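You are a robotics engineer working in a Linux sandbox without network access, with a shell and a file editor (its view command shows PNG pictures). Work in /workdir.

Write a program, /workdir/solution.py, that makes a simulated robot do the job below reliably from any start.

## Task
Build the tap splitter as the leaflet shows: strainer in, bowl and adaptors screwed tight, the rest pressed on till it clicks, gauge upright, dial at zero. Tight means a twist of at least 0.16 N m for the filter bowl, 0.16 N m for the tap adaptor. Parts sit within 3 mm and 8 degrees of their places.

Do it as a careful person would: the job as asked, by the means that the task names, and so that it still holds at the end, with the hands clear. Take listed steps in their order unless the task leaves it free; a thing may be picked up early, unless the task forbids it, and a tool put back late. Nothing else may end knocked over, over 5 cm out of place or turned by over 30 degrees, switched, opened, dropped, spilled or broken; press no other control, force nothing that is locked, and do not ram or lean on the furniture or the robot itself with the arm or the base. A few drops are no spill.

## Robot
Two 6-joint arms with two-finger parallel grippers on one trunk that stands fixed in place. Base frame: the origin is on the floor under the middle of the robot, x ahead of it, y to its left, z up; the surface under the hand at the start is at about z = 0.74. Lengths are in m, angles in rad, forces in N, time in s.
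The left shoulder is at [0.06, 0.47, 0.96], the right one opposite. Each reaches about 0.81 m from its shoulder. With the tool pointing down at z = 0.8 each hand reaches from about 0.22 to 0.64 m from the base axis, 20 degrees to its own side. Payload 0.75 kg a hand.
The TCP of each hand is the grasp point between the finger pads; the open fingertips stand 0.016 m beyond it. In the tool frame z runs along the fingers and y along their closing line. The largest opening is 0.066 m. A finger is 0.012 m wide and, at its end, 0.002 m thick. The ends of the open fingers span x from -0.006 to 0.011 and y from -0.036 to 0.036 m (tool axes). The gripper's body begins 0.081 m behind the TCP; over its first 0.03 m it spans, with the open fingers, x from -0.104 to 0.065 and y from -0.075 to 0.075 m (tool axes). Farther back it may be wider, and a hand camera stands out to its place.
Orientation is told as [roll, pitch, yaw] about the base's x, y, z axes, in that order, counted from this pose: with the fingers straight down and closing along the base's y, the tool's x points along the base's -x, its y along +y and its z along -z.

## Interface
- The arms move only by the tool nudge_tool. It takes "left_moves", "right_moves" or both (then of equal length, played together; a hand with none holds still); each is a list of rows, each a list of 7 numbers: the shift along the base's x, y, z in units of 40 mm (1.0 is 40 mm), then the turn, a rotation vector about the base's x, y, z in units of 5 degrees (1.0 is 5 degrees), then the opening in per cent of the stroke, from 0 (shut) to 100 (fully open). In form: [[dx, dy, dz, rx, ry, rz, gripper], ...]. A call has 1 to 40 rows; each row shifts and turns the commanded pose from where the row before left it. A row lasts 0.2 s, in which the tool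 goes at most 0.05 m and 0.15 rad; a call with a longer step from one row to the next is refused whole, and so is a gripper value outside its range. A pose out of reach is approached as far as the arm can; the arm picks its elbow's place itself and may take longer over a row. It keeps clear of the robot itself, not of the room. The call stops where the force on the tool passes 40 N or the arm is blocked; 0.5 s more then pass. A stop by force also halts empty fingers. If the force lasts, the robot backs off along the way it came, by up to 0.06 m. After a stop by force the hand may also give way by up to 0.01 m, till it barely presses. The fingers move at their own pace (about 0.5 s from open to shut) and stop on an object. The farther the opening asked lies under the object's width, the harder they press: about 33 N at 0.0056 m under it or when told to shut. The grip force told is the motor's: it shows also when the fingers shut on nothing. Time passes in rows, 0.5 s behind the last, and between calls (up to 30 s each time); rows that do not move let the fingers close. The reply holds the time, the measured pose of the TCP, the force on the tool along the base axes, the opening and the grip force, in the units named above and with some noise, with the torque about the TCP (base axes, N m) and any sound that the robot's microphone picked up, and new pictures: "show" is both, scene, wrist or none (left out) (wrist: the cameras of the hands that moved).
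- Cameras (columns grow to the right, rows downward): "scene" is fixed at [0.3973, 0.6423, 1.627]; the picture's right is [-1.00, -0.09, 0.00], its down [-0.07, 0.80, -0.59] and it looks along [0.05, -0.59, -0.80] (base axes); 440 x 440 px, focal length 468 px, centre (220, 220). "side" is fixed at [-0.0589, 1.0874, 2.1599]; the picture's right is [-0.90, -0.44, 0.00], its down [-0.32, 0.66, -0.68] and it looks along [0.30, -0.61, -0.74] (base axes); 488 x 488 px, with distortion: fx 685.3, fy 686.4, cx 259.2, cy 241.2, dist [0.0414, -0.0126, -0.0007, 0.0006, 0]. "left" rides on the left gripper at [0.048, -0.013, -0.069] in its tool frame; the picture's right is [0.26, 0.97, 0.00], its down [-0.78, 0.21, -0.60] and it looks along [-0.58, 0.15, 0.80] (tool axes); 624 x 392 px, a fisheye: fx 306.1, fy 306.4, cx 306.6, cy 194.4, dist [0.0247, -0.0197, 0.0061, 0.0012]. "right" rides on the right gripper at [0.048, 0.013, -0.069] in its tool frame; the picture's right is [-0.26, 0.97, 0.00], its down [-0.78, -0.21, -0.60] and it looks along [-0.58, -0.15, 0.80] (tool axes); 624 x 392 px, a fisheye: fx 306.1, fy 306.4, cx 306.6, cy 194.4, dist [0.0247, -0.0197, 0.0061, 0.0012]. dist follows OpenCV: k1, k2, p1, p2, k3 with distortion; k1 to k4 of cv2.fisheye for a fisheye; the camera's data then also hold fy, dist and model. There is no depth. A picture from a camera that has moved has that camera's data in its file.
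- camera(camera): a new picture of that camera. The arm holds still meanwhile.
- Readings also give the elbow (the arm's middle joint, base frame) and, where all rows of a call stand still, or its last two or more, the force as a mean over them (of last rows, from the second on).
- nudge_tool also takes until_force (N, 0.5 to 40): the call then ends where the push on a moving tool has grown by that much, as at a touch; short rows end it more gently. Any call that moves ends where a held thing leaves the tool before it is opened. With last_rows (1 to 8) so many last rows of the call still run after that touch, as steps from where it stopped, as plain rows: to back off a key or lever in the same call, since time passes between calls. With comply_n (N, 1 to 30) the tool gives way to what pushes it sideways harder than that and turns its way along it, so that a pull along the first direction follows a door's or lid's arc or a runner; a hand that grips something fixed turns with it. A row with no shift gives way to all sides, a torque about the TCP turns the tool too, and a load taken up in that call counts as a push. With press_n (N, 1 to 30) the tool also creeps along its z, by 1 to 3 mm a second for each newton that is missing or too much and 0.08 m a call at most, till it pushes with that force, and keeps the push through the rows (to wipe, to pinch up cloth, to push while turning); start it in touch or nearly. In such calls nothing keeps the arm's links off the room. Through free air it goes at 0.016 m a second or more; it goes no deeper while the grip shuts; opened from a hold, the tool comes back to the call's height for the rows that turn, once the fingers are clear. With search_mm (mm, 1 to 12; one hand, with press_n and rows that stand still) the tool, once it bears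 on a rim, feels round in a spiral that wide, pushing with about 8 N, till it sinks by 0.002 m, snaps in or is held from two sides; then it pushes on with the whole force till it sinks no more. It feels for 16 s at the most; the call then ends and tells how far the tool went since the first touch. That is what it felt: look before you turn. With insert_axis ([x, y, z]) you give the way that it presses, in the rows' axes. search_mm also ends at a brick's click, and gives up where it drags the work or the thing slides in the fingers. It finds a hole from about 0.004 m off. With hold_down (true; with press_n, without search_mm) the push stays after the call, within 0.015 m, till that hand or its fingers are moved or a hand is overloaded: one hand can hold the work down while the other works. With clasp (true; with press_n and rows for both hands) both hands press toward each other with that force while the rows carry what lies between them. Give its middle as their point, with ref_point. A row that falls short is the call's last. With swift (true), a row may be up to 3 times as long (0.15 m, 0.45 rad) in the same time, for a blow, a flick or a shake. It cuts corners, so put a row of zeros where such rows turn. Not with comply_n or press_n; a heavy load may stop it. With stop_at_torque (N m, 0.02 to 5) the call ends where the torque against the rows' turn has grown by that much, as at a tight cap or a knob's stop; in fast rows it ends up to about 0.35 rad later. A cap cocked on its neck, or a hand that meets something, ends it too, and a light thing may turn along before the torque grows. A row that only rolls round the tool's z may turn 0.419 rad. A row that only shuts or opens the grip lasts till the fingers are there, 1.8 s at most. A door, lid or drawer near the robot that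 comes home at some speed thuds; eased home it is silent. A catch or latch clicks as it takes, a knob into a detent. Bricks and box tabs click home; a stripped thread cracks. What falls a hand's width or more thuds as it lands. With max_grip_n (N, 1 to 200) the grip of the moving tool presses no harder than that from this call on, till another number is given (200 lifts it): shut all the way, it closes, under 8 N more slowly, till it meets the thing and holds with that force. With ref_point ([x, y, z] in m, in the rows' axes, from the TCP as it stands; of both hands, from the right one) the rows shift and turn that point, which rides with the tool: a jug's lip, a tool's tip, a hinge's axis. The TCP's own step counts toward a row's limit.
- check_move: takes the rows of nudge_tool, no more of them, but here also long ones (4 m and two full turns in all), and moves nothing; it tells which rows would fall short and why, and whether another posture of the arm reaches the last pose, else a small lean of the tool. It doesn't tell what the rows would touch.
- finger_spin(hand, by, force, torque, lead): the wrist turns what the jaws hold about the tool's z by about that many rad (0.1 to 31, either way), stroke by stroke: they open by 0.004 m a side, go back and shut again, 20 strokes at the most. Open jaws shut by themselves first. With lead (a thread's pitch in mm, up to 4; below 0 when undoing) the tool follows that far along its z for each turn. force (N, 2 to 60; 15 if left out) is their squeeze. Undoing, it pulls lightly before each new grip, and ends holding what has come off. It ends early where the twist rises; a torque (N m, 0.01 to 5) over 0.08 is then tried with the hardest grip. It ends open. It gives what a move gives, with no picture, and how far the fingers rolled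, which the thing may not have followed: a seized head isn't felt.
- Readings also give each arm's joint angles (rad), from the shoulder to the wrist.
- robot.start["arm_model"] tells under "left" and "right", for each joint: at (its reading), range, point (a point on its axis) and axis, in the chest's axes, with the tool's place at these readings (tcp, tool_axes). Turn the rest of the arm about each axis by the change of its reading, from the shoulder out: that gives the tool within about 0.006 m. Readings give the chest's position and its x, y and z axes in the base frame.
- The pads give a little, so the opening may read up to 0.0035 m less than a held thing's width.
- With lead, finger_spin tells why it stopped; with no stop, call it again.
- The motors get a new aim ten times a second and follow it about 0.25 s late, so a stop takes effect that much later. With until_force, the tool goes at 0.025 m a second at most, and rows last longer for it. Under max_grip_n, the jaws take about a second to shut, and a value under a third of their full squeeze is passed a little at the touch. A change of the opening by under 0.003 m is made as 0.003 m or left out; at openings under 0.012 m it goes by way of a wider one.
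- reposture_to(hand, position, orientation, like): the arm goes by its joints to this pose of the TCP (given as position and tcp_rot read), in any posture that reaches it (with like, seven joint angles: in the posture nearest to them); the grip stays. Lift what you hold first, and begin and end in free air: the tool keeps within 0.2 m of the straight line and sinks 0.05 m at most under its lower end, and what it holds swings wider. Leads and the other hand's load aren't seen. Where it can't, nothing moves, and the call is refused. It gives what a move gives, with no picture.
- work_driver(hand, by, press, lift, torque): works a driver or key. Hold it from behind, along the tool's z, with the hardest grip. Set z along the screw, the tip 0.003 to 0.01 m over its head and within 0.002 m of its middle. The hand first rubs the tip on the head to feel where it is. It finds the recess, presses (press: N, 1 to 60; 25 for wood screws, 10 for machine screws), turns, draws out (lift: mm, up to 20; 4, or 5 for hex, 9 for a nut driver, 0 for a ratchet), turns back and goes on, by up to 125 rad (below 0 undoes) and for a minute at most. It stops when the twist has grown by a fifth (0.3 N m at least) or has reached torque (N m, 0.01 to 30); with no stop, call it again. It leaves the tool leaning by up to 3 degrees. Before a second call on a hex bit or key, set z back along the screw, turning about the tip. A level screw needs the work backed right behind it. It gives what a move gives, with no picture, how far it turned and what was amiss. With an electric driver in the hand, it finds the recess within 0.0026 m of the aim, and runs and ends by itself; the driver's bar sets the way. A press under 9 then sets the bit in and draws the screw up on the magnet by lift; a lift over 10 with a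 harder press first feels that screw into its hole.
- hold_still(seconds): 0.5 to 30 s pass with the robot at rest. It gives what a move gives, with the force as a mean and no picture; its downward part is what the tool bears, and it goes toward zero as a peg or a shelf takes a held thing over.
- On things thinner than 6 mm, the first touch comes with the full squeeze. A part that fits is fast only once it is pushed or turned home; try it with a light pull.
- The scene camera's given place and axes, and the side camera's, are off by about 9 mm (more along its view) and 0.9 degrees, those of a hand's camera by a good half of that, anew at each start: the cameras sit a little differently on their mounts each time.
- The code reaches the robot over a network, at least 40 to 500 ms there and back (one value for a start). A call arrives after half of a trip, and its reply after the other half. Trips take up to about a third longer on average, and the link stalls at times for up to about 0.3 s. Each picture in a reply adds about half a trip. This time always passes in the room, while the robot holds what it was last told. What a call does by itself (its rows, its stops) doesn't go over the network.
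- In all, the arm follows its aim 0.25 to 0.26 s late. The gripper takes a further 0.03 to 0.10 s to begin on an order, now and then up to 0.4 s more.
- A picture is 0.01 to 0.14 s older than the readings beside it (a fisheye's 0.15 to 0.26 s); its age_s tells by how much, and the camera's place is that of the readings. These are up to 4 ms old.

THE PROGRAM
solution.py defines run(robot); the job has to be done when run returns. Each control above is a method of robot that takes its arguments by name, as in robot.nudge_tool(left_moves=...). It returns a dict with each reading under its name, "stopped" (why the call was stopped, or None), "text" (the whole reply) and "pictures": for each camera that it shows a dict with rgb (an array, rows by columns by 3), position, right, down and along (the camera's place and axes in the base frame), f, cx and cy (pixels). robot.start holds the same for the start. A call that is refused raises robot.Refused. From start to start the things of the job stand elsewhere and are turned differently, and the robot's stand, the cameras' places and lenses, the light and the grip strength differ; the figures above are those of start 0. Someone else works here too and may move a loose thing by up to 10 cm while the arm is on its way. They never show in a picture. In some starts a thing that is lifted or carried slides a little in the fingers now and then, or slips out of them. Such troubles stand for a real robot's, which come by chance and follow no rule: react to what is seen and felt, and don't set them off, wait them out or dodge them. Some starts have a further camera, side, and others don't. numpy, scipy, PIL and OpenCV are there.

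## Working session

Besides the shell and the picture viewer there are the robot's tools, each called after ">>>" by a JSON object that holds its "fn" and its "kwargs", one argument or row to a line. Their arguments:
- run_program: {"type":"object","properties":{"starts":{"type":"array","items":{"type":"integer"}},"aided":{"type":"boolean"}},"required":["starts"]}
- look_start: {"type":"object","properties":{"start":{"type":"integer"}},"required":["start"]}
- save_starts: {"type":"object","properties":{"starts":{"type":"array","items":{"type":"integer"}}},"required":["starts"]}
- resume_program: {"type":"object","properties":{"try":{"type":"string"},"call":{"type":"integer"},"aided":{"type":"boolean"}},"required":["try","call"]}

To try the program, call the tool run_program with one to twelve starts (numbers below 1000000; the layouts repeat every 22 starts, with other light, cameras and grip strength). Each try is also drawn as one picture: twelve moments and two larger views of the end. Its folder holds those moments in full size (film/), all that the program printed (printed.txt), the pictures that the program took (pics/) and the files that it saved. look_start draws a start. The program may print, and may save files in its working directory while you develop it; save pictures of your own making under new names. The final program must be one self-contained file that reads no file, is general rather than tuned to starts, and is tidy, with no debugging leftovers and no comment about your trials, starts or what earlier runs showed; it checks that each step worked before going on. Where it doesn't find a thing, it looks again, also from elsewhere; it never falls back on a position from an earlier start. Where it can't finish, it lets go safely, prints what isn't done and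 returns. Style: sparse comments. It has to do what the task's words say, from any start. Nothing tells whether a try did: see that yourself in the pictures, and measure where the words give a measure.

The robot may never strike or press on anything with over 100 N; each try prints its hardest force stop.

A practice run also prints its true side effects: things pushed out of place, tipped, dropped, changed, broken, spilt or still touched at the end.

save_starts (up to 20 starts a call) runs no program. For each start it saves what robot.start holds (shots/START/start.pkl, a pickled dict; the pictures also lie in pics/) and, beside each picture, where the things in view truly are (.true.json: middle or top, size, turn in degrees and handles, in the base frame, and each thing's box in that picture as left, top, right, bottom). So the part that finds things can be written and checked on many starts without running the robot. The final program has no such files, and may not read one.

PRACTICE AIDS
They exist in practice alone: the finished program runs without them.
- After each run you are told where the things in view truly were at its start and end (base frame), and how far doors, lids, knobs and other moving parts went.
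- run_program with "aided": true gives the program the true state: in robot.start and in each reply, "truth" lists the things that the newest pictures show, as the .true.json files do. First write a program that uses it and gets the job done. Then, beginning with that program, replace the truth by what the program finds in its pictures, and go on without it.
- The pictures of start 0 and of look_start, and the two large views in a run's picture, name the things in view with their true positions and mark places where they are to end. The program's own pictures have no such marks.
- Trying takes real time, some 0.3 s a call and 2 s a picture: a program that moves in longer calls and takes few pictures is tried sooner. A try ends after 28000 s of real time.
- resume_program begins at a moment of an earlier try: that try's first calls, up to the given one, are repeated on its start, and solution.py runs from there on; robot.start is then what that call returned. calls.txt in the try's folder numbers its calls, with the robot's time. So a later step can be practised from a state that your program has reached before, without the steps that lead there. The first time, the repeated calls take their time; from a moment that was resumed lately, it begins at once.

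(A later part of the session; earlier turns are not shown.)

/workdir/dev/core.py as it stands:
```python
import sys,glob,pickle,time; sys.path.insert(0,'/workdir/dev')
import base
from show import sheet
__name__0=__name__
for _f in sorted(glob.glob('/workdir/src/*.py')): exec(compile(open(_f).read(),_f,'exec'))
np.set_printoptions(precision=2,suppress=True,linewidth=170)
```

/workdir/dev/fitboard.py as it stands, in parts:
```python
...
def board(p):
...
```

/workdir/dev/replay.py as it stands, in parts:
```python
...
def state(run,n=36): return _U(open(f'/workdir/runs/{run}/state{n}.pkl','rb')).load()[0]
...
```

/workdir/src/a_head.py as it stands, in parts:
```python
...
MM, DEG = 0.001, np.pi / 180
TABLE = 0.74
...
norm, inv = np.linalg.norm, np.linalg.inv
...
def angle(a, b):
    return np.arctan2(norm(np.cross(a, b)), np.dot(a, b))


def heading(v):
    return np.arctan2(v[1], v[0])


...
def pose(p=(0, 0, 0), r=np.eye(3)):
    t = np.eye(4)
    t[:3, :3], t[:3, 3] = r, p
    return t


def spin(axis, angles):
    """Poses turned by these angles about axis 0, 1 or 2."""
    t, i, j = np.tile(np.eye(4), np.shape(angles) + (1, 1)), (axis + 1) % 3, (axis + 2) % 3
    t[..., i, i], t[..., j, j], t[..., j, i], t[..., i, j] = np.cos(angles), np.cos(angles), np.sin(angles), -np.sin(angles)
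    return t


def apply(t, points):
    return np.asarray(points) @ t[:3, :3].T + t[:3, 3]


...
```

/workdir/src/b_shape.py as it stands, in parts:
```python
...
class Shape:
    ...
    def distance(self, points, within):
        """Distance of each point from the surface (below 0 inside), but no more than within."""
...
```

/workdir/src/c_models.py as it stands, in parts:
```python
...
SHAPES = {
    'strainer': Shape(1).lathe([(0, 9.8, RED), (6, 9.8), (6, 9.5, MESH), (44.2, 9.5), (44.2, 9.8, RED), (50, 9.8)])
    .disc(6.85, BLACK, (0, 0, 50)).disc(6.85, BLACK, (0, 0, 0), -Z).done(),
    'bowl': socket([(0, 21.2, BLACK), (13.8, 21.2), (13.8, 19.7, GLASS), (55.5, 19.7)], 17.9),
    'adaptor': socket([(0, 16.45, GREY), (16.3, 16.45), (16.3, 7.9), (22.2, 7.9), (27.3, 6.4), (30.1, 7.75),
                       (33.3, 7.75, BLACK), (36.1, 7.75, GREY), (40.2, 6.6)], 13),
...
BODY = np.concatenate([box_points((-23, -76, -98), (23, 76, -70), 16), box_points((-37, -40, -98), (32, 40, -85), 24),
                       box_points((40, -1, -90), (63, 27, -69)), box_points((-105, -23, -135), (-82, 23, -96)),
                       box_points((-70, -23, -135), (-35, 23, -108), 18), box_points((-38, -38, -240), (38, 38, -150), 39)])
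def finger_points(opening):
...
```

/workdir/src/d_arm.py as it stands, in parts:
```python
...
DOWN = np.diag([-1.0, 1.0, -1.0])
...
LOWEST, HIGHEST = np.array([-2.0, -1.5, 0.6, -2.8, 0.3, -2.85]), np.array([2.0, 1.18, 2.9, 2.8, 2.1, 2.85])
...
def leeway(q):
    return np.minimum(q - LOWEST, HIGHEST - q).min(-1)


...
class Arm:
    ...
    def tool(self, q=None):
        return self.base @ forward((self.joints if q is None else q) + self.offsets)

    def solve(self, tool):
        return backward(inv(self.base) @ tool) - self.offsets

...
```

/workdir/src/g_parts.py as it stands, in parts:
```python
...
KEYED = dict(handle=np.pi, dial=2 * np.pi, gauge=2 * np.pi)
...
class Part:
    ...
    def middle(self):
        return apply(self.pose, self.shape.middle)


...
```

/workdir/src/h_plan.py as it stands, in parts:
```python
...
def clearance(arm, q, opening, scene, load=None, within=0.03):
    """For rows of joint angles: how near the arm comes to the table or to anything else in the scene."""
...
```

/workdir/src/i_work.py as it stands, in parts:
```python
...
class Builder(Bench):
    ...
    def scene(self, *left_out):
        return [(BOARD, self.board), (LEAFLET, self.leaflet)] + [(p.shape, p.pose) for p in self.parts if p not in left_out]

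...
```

```bash
cd /workdir/dev && cat > t19.py <<'E'
from replay import *
core.HIGHEST[1]=1.21; core.LOWEST[4]=0.1; core.LOWEST[2]=.4
def width_at(shape,g):
    ys=np.linspace(-.033,.033,133); P=np.array([(x,y,z) for x in (0,.007) for z in (.004,.008,.012,.015) for y in ys])
    ins=(shape.distance(apply(g,P),.01)<0).reshape(-1,len(ys)).any(0)
    return (ys[ins].min(),ys[ins].max()) if ins.any() else None
def cands(kind,pad):
    shape=SHAPES[kind]; H=shape.corners[:,2].max(); out=[]
    T=spin(2,np.arange(0,360,5)*DEG)[:,None]; P=spin(1,np.arange(-150,151,2.5)*DEG)[None]
    hs={'handle':[11,15],'adaptor':[6,10,34],'connector':[6,15,37,64],'nozzle':[6,15,41,55],'sprinkler':[16,45],'gauge':[23,27]}[kind]
    for h in hs:
        out.append((h,(T@pose(Z*h*MM)@P@pose(r=DOWN)@pose((-.0036,0,-pad*MM))).reshape(-1,4,4)))
    if kind=='adaptor':
        out.append(('len',(T@pose(Z*.02)@spin(0,np.pi/2)@pose(r=DOWN)@pose((-.0036,0,-pad*MM))).reshape(-1,4,4)))
    return out
for s in map(int,sys.argv[1:]):
    b=state(f'021_start{s}')
    for part in b.parts:
        x,y,z=part.middle; d=np.hypot(x-.06,abs(y)-.47)
        if d<.68 and not (x>.6 and abs(y-b.board[1,3])<.2): continue
        print(s,part.kind,part.middle.round(3),round(d,3),'axis',round(heading(part.pose[:3,0 if part.kind in KEYED else 2])/DEG))
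        for arm in b.arms:
          for pad in (8,12):
            for h,G in cands(part.kind,pad):
                tools=part.pose@G; q=arm.solve(tools); ok=(leeway(q)>0)&(tools[:,2,2]<-.4)&(abs(tools[:,2,1])<.55)
                if not ok.any(): continue
                idx=np.flatnonzero(ok); w={'handle':.018,'adaptor':.033 if h in (6,10) else .016 if h==34 else .04,'gauge':.0445,'sprinkler':.046 if h==45 else .03}.get(part.kind,.029)
                own=np.array([part.shape.distance(apply(G[i],finger_points(w+.002)),.01).min()>-.0012 for i in idx]); idx=idx[own]
                if not len(idx): continue
                gap=np.concatenate([clearance(arm,q[idx[k:k+100]],w+.012,b.scene(part)) for k in range(0,len(idx),100)])
                i=idx[gap.argmax()]
                print('    ',arm.hand,pad,h,len(idx),'n>2mm',(gap>.002).sum(),'gap %.1f'%(gap.max()*1e3),'lean',round(angle(tools[i,:3,2],-Z)/DEG),'side',round(tools[i,2,1],2),q[i])
E
python3 t19.py 2 3 4 9 13 14 11 19
```

```text
2 handle [0.66 0.27 0.75] 0.63 axis 110
     left 8 11 390 n>2mm 235 gap 6.2 lean 12 side -0.0 [-0.31  1.19  0.57 -0.08  1.2   0.19]
     left 8 15 398 n>2mm 267 gap 10.2 lean 12 side -0.0 [-0.31  1.18  0.58 -0.06  1.2   0.09]
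     left 12 11 366 n>2mm 247 gap 10.1 lean 12 side -0.0 [-0.31  1.17  0.59 -0.06  1.19  0.09]
     left 12 15 405 n>2mm 297 gap 14.3 lean 10 side 0.0 [-0.3   1.21  0.51 -0.1   1.3  -2.76]
2 handle [0.62 0.03 0.75] 0.717 axis 76
     left 8 15 2 n>2mm 0 gap -14.1 lean 52 side -0.0 [-0.76  1.21  0.81  0.98  0.52  1.84]
     left 12 11 1 n>2mm 0 gap -42.1 lean 65 side 0.0 [-0.54  1.18  1.04 -2.04  0.42 -0.94]
2 handle [0.78 0.49 0.75] 0.721 axis 159
     left 8 11 88 n>2mm 31 gap 4.6 lean 55 side 0.0 [ 0.12  1.2   0.84 -1.11  0.39  1.27]
     left 8 15 97 n>2mm 39 gap 8.6 lean 55 side 0.0 [ 0.12  1.19  0.85 -1.11  0.4   1.26]
     left 12 11 87 n>2mm 38 gap 7.1 lean 42 side -0.0 [ 0.07  1.2   0.73 -0.27  0.52 -2.83]
     left 12 15 104 n>2mm 51 gap 11.2 lean 42 side 0.0 [ 0.04  1.21  0.68 -0.11  0.54  0.09]
3 handle [0.79 0.48 0.75] 0.725 axis -4
     left 8 11 105 n>2mm 37 gap 5.0 lean 55 side 0.0 [-0.07  1.19  0.87  1.1   0.34 -1.34]
     left 8 15 125 n>2mm 57 gap 9.0 lean 55 side 0.0 [-0.09  1.21  0.82  1.09  0.44 -1.38]
     left 12 11 135 n>2mm 57 gap 7.5 lean 43 side -0.0 [-0.03  1.21  0.72  0.33  0.53  2.62]
     left 12 15 142 n>2mm 71 gap 11.6 lean 43 side 0.0 [-0.01  1.21  0.69  0.18  0.53 -0.3 ]
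4 connector [ 0.78 -0.36  0.75] 0.731 axis 17
     right 8 6 204 n>2mm 111 gap 9.5 lean 54 side 0.0 [ 0.09  1.05  1.14  1.51  0.14 -1.67]
     right 8 15 173 n>2mm 78 gap 9.0 lean 54 side 0.0 [ 0.09  1.08  1.08  1.3   0.14 -1.46]
     right 8 37 70 n>2mm 26 gap 7.8 lean 54 side 0.0 [ 0.1   1.17  0.89  0.83  0.18 -0.98]
     right 12 6 215 n>2mm 146 gap 12.4 lean 32 side 0.0 [ 0.11  1.19  0.64  0.12  0.74 -0.28]
     right 12 15 185 n>2mm 121 gap 11.8 lean 34 side 0.0 [ 0.11  1.21  0.62  0.14  0.7  -0.29]
     right 12 37 90 n>2mm 44 gap 10.2 lean 47 side 0.0 [ 0.11  1.19  0.77  0.34  0.37 -0.49]
4 handle [0.61 0.23 0.75] 0.599 axis 100
     left 8 11 598 n>2mm 7 gap 5.0 lean 2 side -0.0 [-0.41  1.15  0.64 -0.06  1.29  2.83]
     left 8 15 608 n>2mm 2 gap 5.0 lean 2 side -0.0 [-0.41  1.15  0.64 -0.06  1.3   2.83]
     left 12 11 569 n>2mm 5 gap 6.3 lean 2 side 0.0 [-0.4   1.2   0.52 -0.06  1.36 -0.31]
     left 12 15 647 n>2mm 5 gap 7.1 lean 2 side 0.0 [-0.4   1.2   0.52 -0.06  1.36 -0.31]
9 adaptor [ 0.76 -0.35  0.75] 0.71 axis 92
     right 8 len 4 n>2mm 0 gap -1.9 lean 58 side -0.37 [ 0.28  1.15  0.98 -1.39  0.41  1.32]
     right 12 6 10 n>2mm 10 gap 5.6 lean 32 side 0.53 [0.13 1.21 0.6  0.09 0.73 1.47]
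     right 12 10 5 n>2mm 5 gap 4.0 lean 33 side 0.53 [0.15 1.21 0.61 0.01 0.72 1.54]
     right 12 len 4 n>2mm 0 gap 0.4 lean 49 side -0.37 [ 0.29  1.19  0.8  -0.84  0.57  0.78]
13 handle [ 0.62 -0.07  0.75] 0.688 axis 115
     right 8 11 15 n>2mm 0 gap -15.7 lean 55 side 0.0 [ 0.67  1.04  1.2  -1.77  0.19  1.92]
     right 8 15 3 n>2mm 0 gap -14.5 lean 52 side -0.0 [ 0.67  1.03  1.2  -1.48  0.18 -1.51]
     right 12 11 1 n>2mm 0 gap -42.0 lean 65 side -0.0 [0.43 1.15 1.1  1.77 0.64 1.  ]
     right 12 15 1 n>2mm 0 gap -25.2 lean 60 side -0.0 [0.4  1.21 0.89 1.36 0.78 1.32]
14 adaptor [ 0.75 -0.28  0.75] 0.717 axis -38
     right 8 6 18 n>2mm 15 gap 2.6 lean 34 side -0.53 [ 0.28  1.2   0.63 -0.    0.71 -1.87]
     right 8 10 11 n>2mm 0 gap 0.9 lean 36 side 0.53 [ 0.29  1.21  0.64 -0.15  0.68  1.39]
     right 12 6 21 n>2mm 21 gap 6.1 lean 33 side -0.53 [ 0.26  1.2   0.63  0.07  0.74 -1.94]
     right 12 10 18 n>2mm 18 gap 4.4 lean 34 side -0.53 [ 0.27  1.2   0.63 -0.    0.71 -1.88]
11 connector [ 0.62 -0.24  0.75] 0.605 axis -109
     right 8 6 477 n>2mm 118 gap 5.3 lean 30 side 0.17 [ 0.26  1.19  0.64  0.52  1.24 -1.06]
     right 8 15 499 n>2mm 62 gap 3.6 lean 52 side 0.26 [ 0.14  1.13  0.96  1.04  1.1  -1.49]
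     right 8 37 561 n>2mm 0 gap 0.5 lean 64 side 0.42 [ 0.06  1.19  0.97  1.23  1.24 -1.53]
     right 8 64 631 n>2mm 0 gap -0.9 lean 64 side 0.42 [ 0.02  1.16  1.05  1.22  1.26 -1.59]
     right 12 6 487 n>2mm 164 gap 6.4 lean 38 side 0.26 [ 0.21  1.2   0.66  0.68  1.25 -1.14]
     right 12 15 504 n>2mm 132 gap 5.2 lean 47 side 0.34 [ 0.15  1.21  0.73  0.85  1.26 -1.23]
     right 12 37 568 n>2mm 7 gap 2.3 lean 53 side 0.42 [ 0.09  1.21  0.8   0.96  1.31 -1.3 ]
     right 12 64 636 n>2mm 0 gap 1.2 lean 45 side 0.42 [ 0.09  1.21  0.72  0.77  1.41 -1.2 ]
11 nozzle [ 0.78 -0.4   0.75] 0.721 axis 75
11 handle [ 0.61 -0.11  0.75] 0.661 axis 83
     right 8 11 265 n>2mm 0 gap -3.4 lean 20 side 0.0 [ 0.56  1.19  0.62  0.05  1.02 -0.16]
     right 8 15 270 n>2mm 0 gap -1.1 lean 25 side 0.0 [ 0.56  1.08  0.84  0.03  0.81 -0.06]
     right 12 11 240 n>2mm 0 gap -3.3 lean 27 side 0.0 [ 0.55  1.05  0.92  0.12  0.73 -0.22]
     right 12 15 272 n>2mm 0 gap -0.4 lean 20 side 0.0 [ 0.58  1.15  0.65 -0.02  1.01  0.07]
19 handle [0.65 0.11 0.75] 0.686 axis 105
     left 8 11 183 n>2mm 78 gap 4.4 lean 28 side -0.0 [-0.51  1.2   0.63 -0.13  0.84  0.23]
     left 8 15 193 n>2mm 103 gap 8.4 lean 28 side -0.0 [-0.5   1.2   0.6  -0.19  0.87  0.35]
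     left 12 11 172 n>2mm 91 gap 8.1 lean 25 side 0.0 [-0.5   1.2   0.6  -0.17  0.91 -2.8 ]
     left 12 15 199 n>2mm 120 gap 12.1 lean 25 side 0.0 [-0.5   1.19  0.6  -0.17  0.92 -2.8 ]
19 connector [ 0.76 -0.44  0.75] 0.697 axis 27
     right 8 6 286 n>2mm 49 gap 8.8 lean 24 side 0.0 [-0.06  1.2   0.61  0.31  0.98  2.57]
     right 8 15 254 n>2mm 65 gap 8.2 lean 29 side -0.0 [-0.06  1.2   0.61  0.37  0.9  -0.62]
     right 8 37 171 n>2mm 41 gap 7.4 lean 54 side -0.0 [-0.1   1.12  0.99  1.32  0.47 -1.53]
     right 8 64 72 n>2mm 5 gap 4.1 lean 54 side -0.09 [-0.06  1.21  0.82  1.13  0.42 -1.38]
     right 12 6 293 n>2mm 84 gap 12.4 lean 24 side 0.0 [-0.06  1.18  0.63  0.31  0.97  2.56]
     right 12 15 267 n>2mm 74 gap 11.8 lean 27 side 0.0 [-0.06  1.19  0.62  0.34  0.94  2.54]
     right 12 37 185 n>2mm 73 gap 10.2 lean 37 side -0.0 [-0.06  1.2   0.65  0.5   0.76 -0.72]
     right 12 64 87 n>2mm 17 gap 6.7 lean 57 side -0.0 [-0.09  1.21  0.84  1.28  0.47 -1.46]
```

```bash
cd /workdir/dev && cat > t19.py <<'E'
from replay import *
core.HIGHEST[1]=1.21; core.LOWEST[4]=0.15; core.LOWEST[2]=.5
SL={'handle':[((0,0,12),17.6,None),((16,0,15),5.8,0),((-16,0,15),5.8,0),((0,0,13),43.6,90)],'adaptor':[((0,0,8),33,None),((0,0,33),16,None)],
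 'connector':[((0,0,h),w,None) for h,w in ((8,29),(37,27),(64,17))],'nozzle':[((0,0,h),w,None) for h,w in ((8,29),(41,25),(60,19))],
 'sprinkler':[((0,0,16),30,None),((0,0,45),46,None)],'gauge':[((0,0,23),44.5,None)]}
def cands(kind,pad,skew):
    for p,w,t in SL[kind]:
        T=spin(2,np.arange(0,360,7.5)*DEG if t is None else np.array([t+k+j for k in (0,180) for j in (-30,-15,0,15,30)])*DEG)[:,None]; P=spin(1,np.arange(-150,151,5)*DEG)[None]
        yield p,w*MM,(pose(np.array(p)*MM)@T@spin(0,skew*DEG)@P@pose(r=DOWN)@pose((-.0036,0,-pad*MM))).reshape(-1,4,4)
for s,kind,xy in [(2,'handle',(.62,.03)),(13,'handle',(.62,-.07)),(11,'handle',(.61,-.11)),(11,'nozzle',(.78,-.4)),(4,'handle',(.61,.23)),(9,'adaptor',(.76,-.35)),(14,'adaptor',(.75,-.28))]:
    b=state(f'021_start{s}')
    part=min(b.parts,key=lambda p:norm(p.middle[:2]-xy)); print(s,kind)
    for skew in (0,15,30,45):
      res=[]
      for arm in b.arms:
        for sg in (1,-1):
          for p,w,G in cands(part.kind,12,skew*sg):
                tools=part.pose@G; q=arm.solve(tools); ok=(leeway(q)>0)&(tools[:,2,2]<-.4)
                if not ok.any(): continue
                idx=np.flatnonzero(ok); op=w/np.cos(skew*DEG)+.008
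                own=np.array([part.shape.distance(apply(G[i],finger_points(op)),.01).min()>.001 for i in idx]); idx=idx[own]
                if not len(idx): continue
                gap=np.concatenate([clearance(arm,q[idx[k:k+100]],op,b.scene(part)) for k in range(0,len(idx),100)])
                i=idx[gap.argmax()]
                res.append((gap.max(),arm.hand,p,len(idx),'n>2mm',int((gap>.002).sum()),'gap %.1f'%(gap.max()*1e3),'lean',round(angle(tools[i,:3,2],-Z)/DEG),'side',float(round(tools[i,2,1],2)),q[i]))
      for r in sorted(res,key=lambda r:-r[0])[:2]: print('   ',skew,*r[1:])
E
time python3 t19.py
```

```text
2 handle
    0 left (0, 0, 13) 28 n>2mm 0 gap -8.8 lean 50 side -0.0 [-0.69  1.13  0.95  0.59  0.28  2.39]
    0 left (0, 0, 13) 28 n>2mm 0 gap -8.8 lean 50 side -0.0 [-0.69  1.13  0.95  0.59  0.28  2.39]
    15 left (0, 0, 13) 18 n>2mm 0 gap -3.5 lean 42 side -0.26 [-0.61  1.2   0.71 -0.29  0.55 -0.04]
    15 right (-16, 0, 15) 3 n>2mm 0 gap -7.9 lean 52 side 0.26 [0.69 1.2  0.83 0.45 0.26 2.23]
    30 left (16, 0, 15) 4 n>2mm 0 gap -3.5 lean 38 side -0.5 [-0.6   1.18  0.72 -0.18  0.61 -2.  ]
    30 left (16, 0, 15) 2 n>2mm 0 gap -9.8 lean 45 side 0.5 [-0.55  1.16  0.81 -0.6   0.53  1.55]
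    45 left (0, 0, 12) 100 n>2mm 0 gap -8.0 lean 47 side 0.71 [-0.73  1.2   0.77  0.62  0.51  0.44]
    45 left (0, 0, 12) 99 n>2mm 0 gap -9.7 lean 48 side -0.71 [-0.74  1.19  0.8   0.74  0.52 -2.27]
13 handle
    0 right (0, 0, 13) 57 n>2mm 0 gap -8.0 lean 45 side -0.0 [ 0.78  1.21  0.73 -0.8   0.82 -1.82]
    0 right (0, 0, 13) 57 n>2mm 0 gap -8.0 lean 45 side -0.0 [ 0.78  1.21  0.73 -0.8   0.82 -1.82]
    15 right (0, 0, 13) 57 n>2mm 0 gap 1.9 lean 29 side 0.26 [ 0.64  1.19  0.62 -0.12  0.84  0.85]
    15 right (0, 0, 13) 55 n>2mm 0 gap 0.1 lean 29 side -0.26 [ 0.65  1.17  0.68 -0.13  0.8  -2.28]
    30 right (-16, 0, 15) 19 n>2mm 0 gap 0.8 lean 30 side 0.5 [0.55 1.14 0.73 0.2  0.76 1.08]
    30 right (0, 0, 12) 84 n>2mm 0 gap -2.7 lean 30 side 0.5 [0.55 1.19 0.64 0.27 0.82 0.92]
    45 right (0, 0, 12) 152 n>2mm 0 gap -2.9 lean 45 side 0.71 [0.45 1.18 0.79 0.85 0.74 0.19]
    45 right (0, 0, 12) 152 n>2mm 0 gap -7.5 lean 50 side -0.71 [ 0.44  1.17  0.85  1.04  0.74 -2.68]
11 handle
    0 right (16, 0, 15) 2 n>2mm 1 gap 2.0 lean 45 side 0.0 [ 0.4   1.2   0.73  0.83  0.97 -1.41]
    0 right (16, 0, 15) 2 n>2mm 1 gap 2.0 lean 45 side 0.0 [ 0.4   1.2   0.73  0.83  0.97 -1.41]
    15 right (0, 0, 13) 63 n>2mm 2 gap 3.8 lean 21 side 0.26 [0.53 1.16 0.65 0.13 1.01 0.43]
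    15 right (0, 0, 13) 59 n>2mm 2 gap 3.0 lean 21 side -0.26 [ 0.54  1.13  0.73  0.14  0.97 -2.71]
    30 right (16, 0, 15) 7 n>2mm 0 gap -2.1 lean 30 side 0.5 [ 0.69  1.12  0.79 -0.44  0.86  2.65]
    30 right (-16, 0, 15) 10 n>2mm 0 gap -2.2 lean 30 side -0.5 [ 0.68  1.09  0.84 -0.51  0.91 -0.45]
    45 right (0, 0, 12) 181 n>2mm 0 gap -7.1 lean 47 side -0.71 [ 0.74  1.05  1.09 -1.07  0.66  0.28]
    45 right (0, 0, 12) 146 n>2mm 0 gap -7.5 lean 52 side 0.71 [ 0.35  1.16  0.9   1.08  0.91 -0.55]
11 nozzle
    0 right (0, 0, 8) 57 n>2mm 14 gap 3.6 lean 37 side 0.61 [ 0.11  1.19  0.68 -0.37  0.7   2.16]
    0 right (0, 0, 8) 57 n>2mm 14 gap 3.6 lean 37 side 0.61 [ 0.11  1.19  0.68 -0.37  0.7   2.16]
    15 right (0, 0, 8) 69 n>2mm 15 gap 4.0 lean 35 side -0.5 [ 0.06  1.2   0.64 -0.03  0.72 -1.01]
    15 right (0, 0, 8) 67 n>2mm 15 gap 4.0 lean 34 side -0.56 [ 0.06  1.2   0.64 -0.03  0.72 -1.55]
    30 right (0, 0, 8) 44 n>2mm 14 gap 6.9 lean 41 side -0.27 [-0.04  1.2   0.69  0.49  0.69 -1.17]
    30 right (0, 0, 8) 45 n>2mm 12 gap 6.8 lean 41 side 0.27 [-0.05  1.19  0.72  0.52  0.67  1.94]
    45 right (0, 0, 8) 92 n>2mm 28 gap 11.6 lean 46 side 0.03 [-0.07  1.2   0.74  0.74  0.66 -1.  ]
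    45 right (0, 0, 8) 85 n>2mm 16 gap 11.6 lean 46 side -0.03 [-0.07  1.18  0.79  0.77  0.64  2.09]
4 handle
    0 left (-16, 0, 15) 23 n>2mm 19 gap 7.1 lean 20 side -0.0 [-0.31  1.17  0.62 -0.43  1.27  1.45]
    0 left (-16, 0, 15) 23 n>2mm 19 gap 7.1 lean 20 side -0.0 [-0.31  1.17  0.62 -0.43  1.27  1.45]
    15 left (0, 0, 13) 108 n>2mm 11 gap 5.2 lean 15 side -0.26 [-0.31  1.16  0.63 -0.34  1.28 -0.14]
    15 left (-16, 0, 15) 20 n>2mm 4 gap 5.1 lean 42 side -0.26 [-0.19  1.21  0.68 -0.85  1.27  1.37]
    30 left (0, 0, 12) 127 n>2mm 5 gap 2.9 lean 33 side -0.5 [-0.21  1.16  0.73 -0.68  1.24  0.54]
    30 left (0, 0, 12) 151 n>2mm 3 gap 2.4 lean 38 side 0.5 [-0.18  1.06  0.97 -0.83  1.08 -2.33]
    45 left (0, 0, 12) 241 n>2mm 0 gap -0.6 lean 45 side 0.71 [-0.15  1.15  0.85 -0.92  1.22 -2.76]
    45 left (0, 0, 12) 213 n>2mm 0 gap -0.9 lean 46 side -0.71 [-0.16  1.03  1.11 -1.05  0.95  0.44]
9 adaptor
    0 right (0, 0, 8) 71 n>2mm 34 gap 5.4 lean 34 side 0.56 [0.11 1.18 0.68 0.19 0.66 1.36]
    0 right (0, 0, 8) 71 n>2mm 34 gap 5.4 lean 34 side 0.56 [0.11 1.18 0.68 0.19 0.66 1.36]
    15 right (0, 0, 8) 70 n>2mm 31 gap 5.4 lean 33 side -0.54 [ 0.16  1.2   0.63 -0.02  0.71 -1.29]
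    15 right (0, 0, 8) 74 n>2mm 25 gap 5.4 lean 33 side 0.54 [ 0.15  1.19  0.64 -0.01  0.7   1.83]
    30 right (0, 0, 8) 83 n>2mm 21 gap 6.6 lean 33 side -0.38 [ 0.17  1.2   0.63 -0.08  0.71 -2.06]
    30 right (0, 0, 8) 86 n>2mm 37 gap 6.4 lean 37 side 0.38 [ 0.19  1.18  0.7  -0.22  0.64  1.21]
    45 right (0, 0, 8) 106 n>2mm 63 gap 9.8 lean 40 side -0.18 [ 0.04  1.21  0.66  0.62  0.7  -1.12]
    45 right (0, 0, 8) 99 n>2mm 30 gap 9.7 lean 40 side 0.18 [0.03 1.2  0.7  0.64 0.67 1.99]
14 adaptor
    0 right (0, 0, 8) 75 n>2mm 44 gap 5.9 lean 35 side 0.56 [0.25 1.19 0.67 0.11 0.68 1.18]
    0 right (0, 0, 8) 75 n>2mm 44 gap 5.9 lean 35 side 0.56 [0.25 1.19 0.67 0.11 0.68 1.18]
    15 right (0, 0, 8) 79 n>2mm 46 gap 8.9 lean 36 side 0.33 [ 0.33  1.21  0.63 -0.33  0.72  1.13]
    15 right (0, 0, 8) 79 n>2mm 45 gap 8.9 lean 36 side -0.33 [ 0.34  1.19  0.68 -0.34  0.69 -1.99]
    30 right (0, 0, 8) 74 n>2mm 48 gap 13.7 lean 38 side 0.08 [ 0.34  1.19  0.66 -0.36  0.69  0.72]
    30 right (0, 0, 8) 69 n>2mm 35 gap 11.6 lean 38 side -0.08 [ 0.34  1.17  0.72 -0.38  0.65 -2.4 ]
    45 right (0, 0, 8) 67 n>2mm 41 gap 13.2 lean 35 side 0.09 [0.27 1.2  0.62 0.   0.71 0.16]
    45 right (0, 0, 8) 56 n>2mm 18 gap 5.8 lean 36 side 0.37 [0.21 1.18 0.69 0.29 0.68 1.99]
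real	0m9.267s
user	0m16.260s
sys	0m0.595s
```

```bash
cd /workdir/dev && cat > t20.py <<'E'
from replay import *
core.HIGHEST[1]=1.21; core.LOWEST[4]=0.15; core.LOWEST[2]=.5
rng=np.random.default_rng(0)
def limiting(arm,q,op,scene):
    tools,f=arm.tool(q),finger_points(op); own=np.r_[f,BODY*[1,-arm.side,1]]; P=apply(tools,own)
    g=np.array([P[:,2]-TABLE]+[s.distance(apply(inv(a),P),.05) for s,a in scene]); out=[]
    for name,sl in (('finger',slice(0,len(f))),('body',slice(len(f),None))):
        k,i=np.unravel_index(g[:,sl].argmin(),g[:,sl].shape); out.append((name,int(k),(own[sl][i]*1e3).round().tolist(),float(round(g[:,sl].min()*1e3,1))))
    return out
for s,kind,xy in [(2,'handle',(.62,.03)),(13,'handle',(.62,-.07)),(11,'handle',(.61,-.11))]:
    b=state(f'021_start{s}')
    part=min(b.parts,key=lambda p:norm(p.middle[:2]-xy)); print(s,kind,apply(inv(b.board),part.middle)*1e3); scene=b.scene(part)
    for mode,p,op,pad,turn in [('grip',(17,0,16),.016,12,0),('grip',(-17,0,16),.016,12,0),('len',(0,0,16),.054,12,90),('hub',(0,0,13),.028,12,0),('poke',(0,0,19),0,15,None),('poke',(25,0,12),0,15,None),('poke',(-25,0,12),0,15,None)]:
      best=(-1,)
      for arm in b.arms:
        R=Rotation.random(60000,random_state=1).as_matrix()
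        for it in range(3):
            tools=np.tile(np.eye(4),(len(R),1,1)); tools[:,:3,:3]=R; tools[:,:3,3]=apply(part.pose,np.array(p)*MM); tools=tools@pose((-.0036,0,-pad*MM))
            q=arm.solve(tools); ok=(leeway(q)>0)&(R[:,2,2]<-.4)
            if turn is not None: ok&=abs(R[:,:,1]@(part.pose@spin(2,turn*DEG))[:3,1])>np.cos(35*DEG)
            idx=np.flatnonzero(ok)
            if turn is not None: idx=idx[[part.shape.distance(apply(inv(part.pose)@tools[i],finger_points(op)),.01).min()>.001 for i in idx]]
            if not len(idx): break
            gap=np.concatenate([clearance(arm,q[idx[k:k+100]],op,scene) for k in range(0,len(idx),100)])
            i=idx[gap.argmax()]
            if gap.max()>best[0]: best=(gap.max(),arm.hand,'gap %.1f'%(gap.max()*1e3),'lean',round(angle(tools[i,:3,2],-Z)/DEG),'side',float(round(tools[i,2,1],2)),q[i],limiting(arm,q[i],op,scene))
            top=R[idx[np.argsort(-gap)[:10]]]; R=Rotation.from_rotvec(rng.normal(0,.08/(it+1),(500,3))).as_matrix()@np.resize(top,(500,3,3))
      print('   ',mode,p,*best[1:])
E
time python3 t20.py
```

```text
2 handle [ 45.95 113.76   8.67]
    grip (17, 0, 16) left gap 3.1 lean 36 side -0.48 [-0.62  1.21  0.64 -0.06  0.7  -2.15] [('finger', 1, [-10.0, 18.0, -8.0], 5.4), ('body', 1, [-23.0, 61.0, -84.0], 5.1)]
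    grip (-17, 0, 16) right gap -5.8 lean 50 side 0.36 [0.68 1.2  0.79 0.37 0.32 2.16] [('finger', 1, [-20.0, -25.0, -62.0], -5.8), ('body', 1, [-23.0, -30.0, -70.0], -3.6)]
    len (0, 0, 16) left gap 2.2 lean 41 side -0.32 [-0.6   1.21  0.68 -0.3   0.6  -0.12] [('finger', 0, [9.0, 28.0, 15.0], 0.5), ('body', 1, [63.0, -8.0, -69.0], 4.2)]
    hub (0, 0, 13) left gap -5.9 lean 40 side -0.52 [-0.6   1.21  0.69 -0.29  0.6  -1.85] [('finger', 1, [25.0, 43.0, -42.0], -5.0), ('body', 1, [-23.0, 46.0, -70.0], -3.9)]
    poke (0, 0, 19) left gap 7.5 lean 39 side -0.18 [-0.63  1.21  0.63 -0.1   0.66 -0.2 ] [('finger', 1, [12.0, 2.0, -1.0], 11.2), ('body', 1, [63.0, -18.0, -69.0], 9.5)]
    poke (25, 0, 12) left gap 4.2 lean 36 side -0.23 [-0.6   1.2   0.64 -0.11  0.71 -0.29] [('finger', 1, [29.0, 29.0, -51.0], 4.2), ('body', 1, [63.0, 1.0, -69.0], 6.4)]
    poke (-25, 0, 12) right gap -0.9 lean 47 side 0.44 [0.66 1.2  0.76 0.41 0.42 0.05] [('finger', 1, [29.0, -7.0, -51.0], 0.5), ('body', 1, [23.0, 0.0, -70.0], 1.1)]
13 handle [-60.43 112.31   8.81]
    grip (17, 0, 16) right gap -6.1 lean 43 side -0.27 [ 0.49  1.21  0.68  0.74  0.83 -1.6 ] [('finger', 1, [0.0, 28.0, -30.0], -6.1), ('body', 1, [23.0, 61.0, -70.0], 6.2)]
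    grip (-17, 0, 16) right gap 5.0 lean 29 side 0.47 [0.52 1.21 0.59 0.29 0.9  1.21] [('finger', 1, [25.0, -15.0, -42.0], 6.0), ('body', 1, [8.0, -76.0, -70.0], 7.0)]
    len (0, 0, 16) right gap 5.7 lean 27 side 0.26 [ 0.62  1.21  0.57 -0.01  0.89  0.67] [('finger', 0, [9.0, -28.0, 15.0], 3.0), ('body', 1, [52.0, 18.0, -69.0], 9.3)]
    hub (0, 0, 13) right gap -2.3 lean 31 side 0.5 [0.53 1.21 0.61 0.34 0.86 1.18] [('finger', 1, [18.0, -26.0, -30.0], -2.3), ('body', 1, [-8.0, -76.0, -70.0], -0.2)]
    poke (0, 0, 19) right gap 10.4 lean 40 side 0.64 [0.46 1.21 0.65 0.68 0.87 0.23] [('finger', 1, [20.0, 5.0, -39.0], 10.4), ('body', 1, [23.0, -76.0, -84.0], 16.6)]
    poke (25, 0, 12) right gap -3.0 lean 39 side 0.49 [ 0.52  1.2   0.67  0.63  0.8  -0.16] [('finger', 1, [25.0, -7.0, -42.0], -3.0), ('body', 1, [63.0, 8.0, -69.0], 5.2)]
    poke (-25, 0, 12) right gap 11.7 lean 25 side 0.21 [0.54 1.21 0.57 0.16 0.94 2.31] [('finger', 0, [-2.0, -1.0, 15.0], 8.7), ('body', 1, [23.0, -76.0, -70.0], 15.5)]
11 handle [ 35.32 102.66   9.06]
    grip (17, 0, 16) right gap 3.4 lean 25 side -0.09 [ 0.53  1.2   0.58  0.25  1.02 -0.82] [('finger', 1, [11.0, 13.0, 5.0], 3.4), ('body', 1, [63.0, 18.0, -80.0], 12.3)]
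    grip (-17, 0, 16) right gap 1.2 lean 28 side -0.18 [0.45 1.06 0.89 0.42 0.89 2.59] [('finger', 1, [-3.0, -8.0, 10.0], 1.2), ('body', 1, [-105.0, -12.0, -96.0], 8.1)]
    len (0, 0, 16) right gap 5.7 lean 19 side 0.15 [ 0.58  1.19  0.58 -0.04  1.07  0.61] [('finger', 1, [11.0, -28.0, 5.0], 5.7), ('body', 1, [23.0, -76.0, -70.0], 15.2)]
    hub (0, 0, 13) right gap -0.7 lean 26 side 0.15 [ 0.49  1.16  0.68  0.32  0.99 -0.42] [('finger', 1, [9.0, 15.0, 15.0], -0.7), ('body', 1, [63.0, -1.0, -69.0], 3.1)]
    poke (0, 0, 19) right gap 9.7 lean 24 side -0.23 [ 0.49  1.19  0.57  0.31  1.12 -1.45] [('finger', 1, [3.0, 3.0, 10.0], 9.7), ('body', 1, [23.0, 61.0, -70.0], 13.8)]
    poke (25, 0, 12) right gap 8.5 lean 33 side -0.24 [ 0.48  1.21  0.62  0.48  0.99 -1.45] [('finger', 0, [9.0, 1.0, 15.0], 8.3), ('body', 1, [23.0, 76.0, -70.0], 13.4)]
    poke (-25, 0, 12) right gap 5.5 lean 31 side -0.09 [ 0.39  1.21  0.6   0.52  1.18 -1.47] [('finger', 1, [11.0, 5.0, 5.0], 5.5), ('body', 1, [23.0, 46.0, -70.0], 8.5)]
real	0m45.055s
user	1m24.215s
sys	0m3.062s
```

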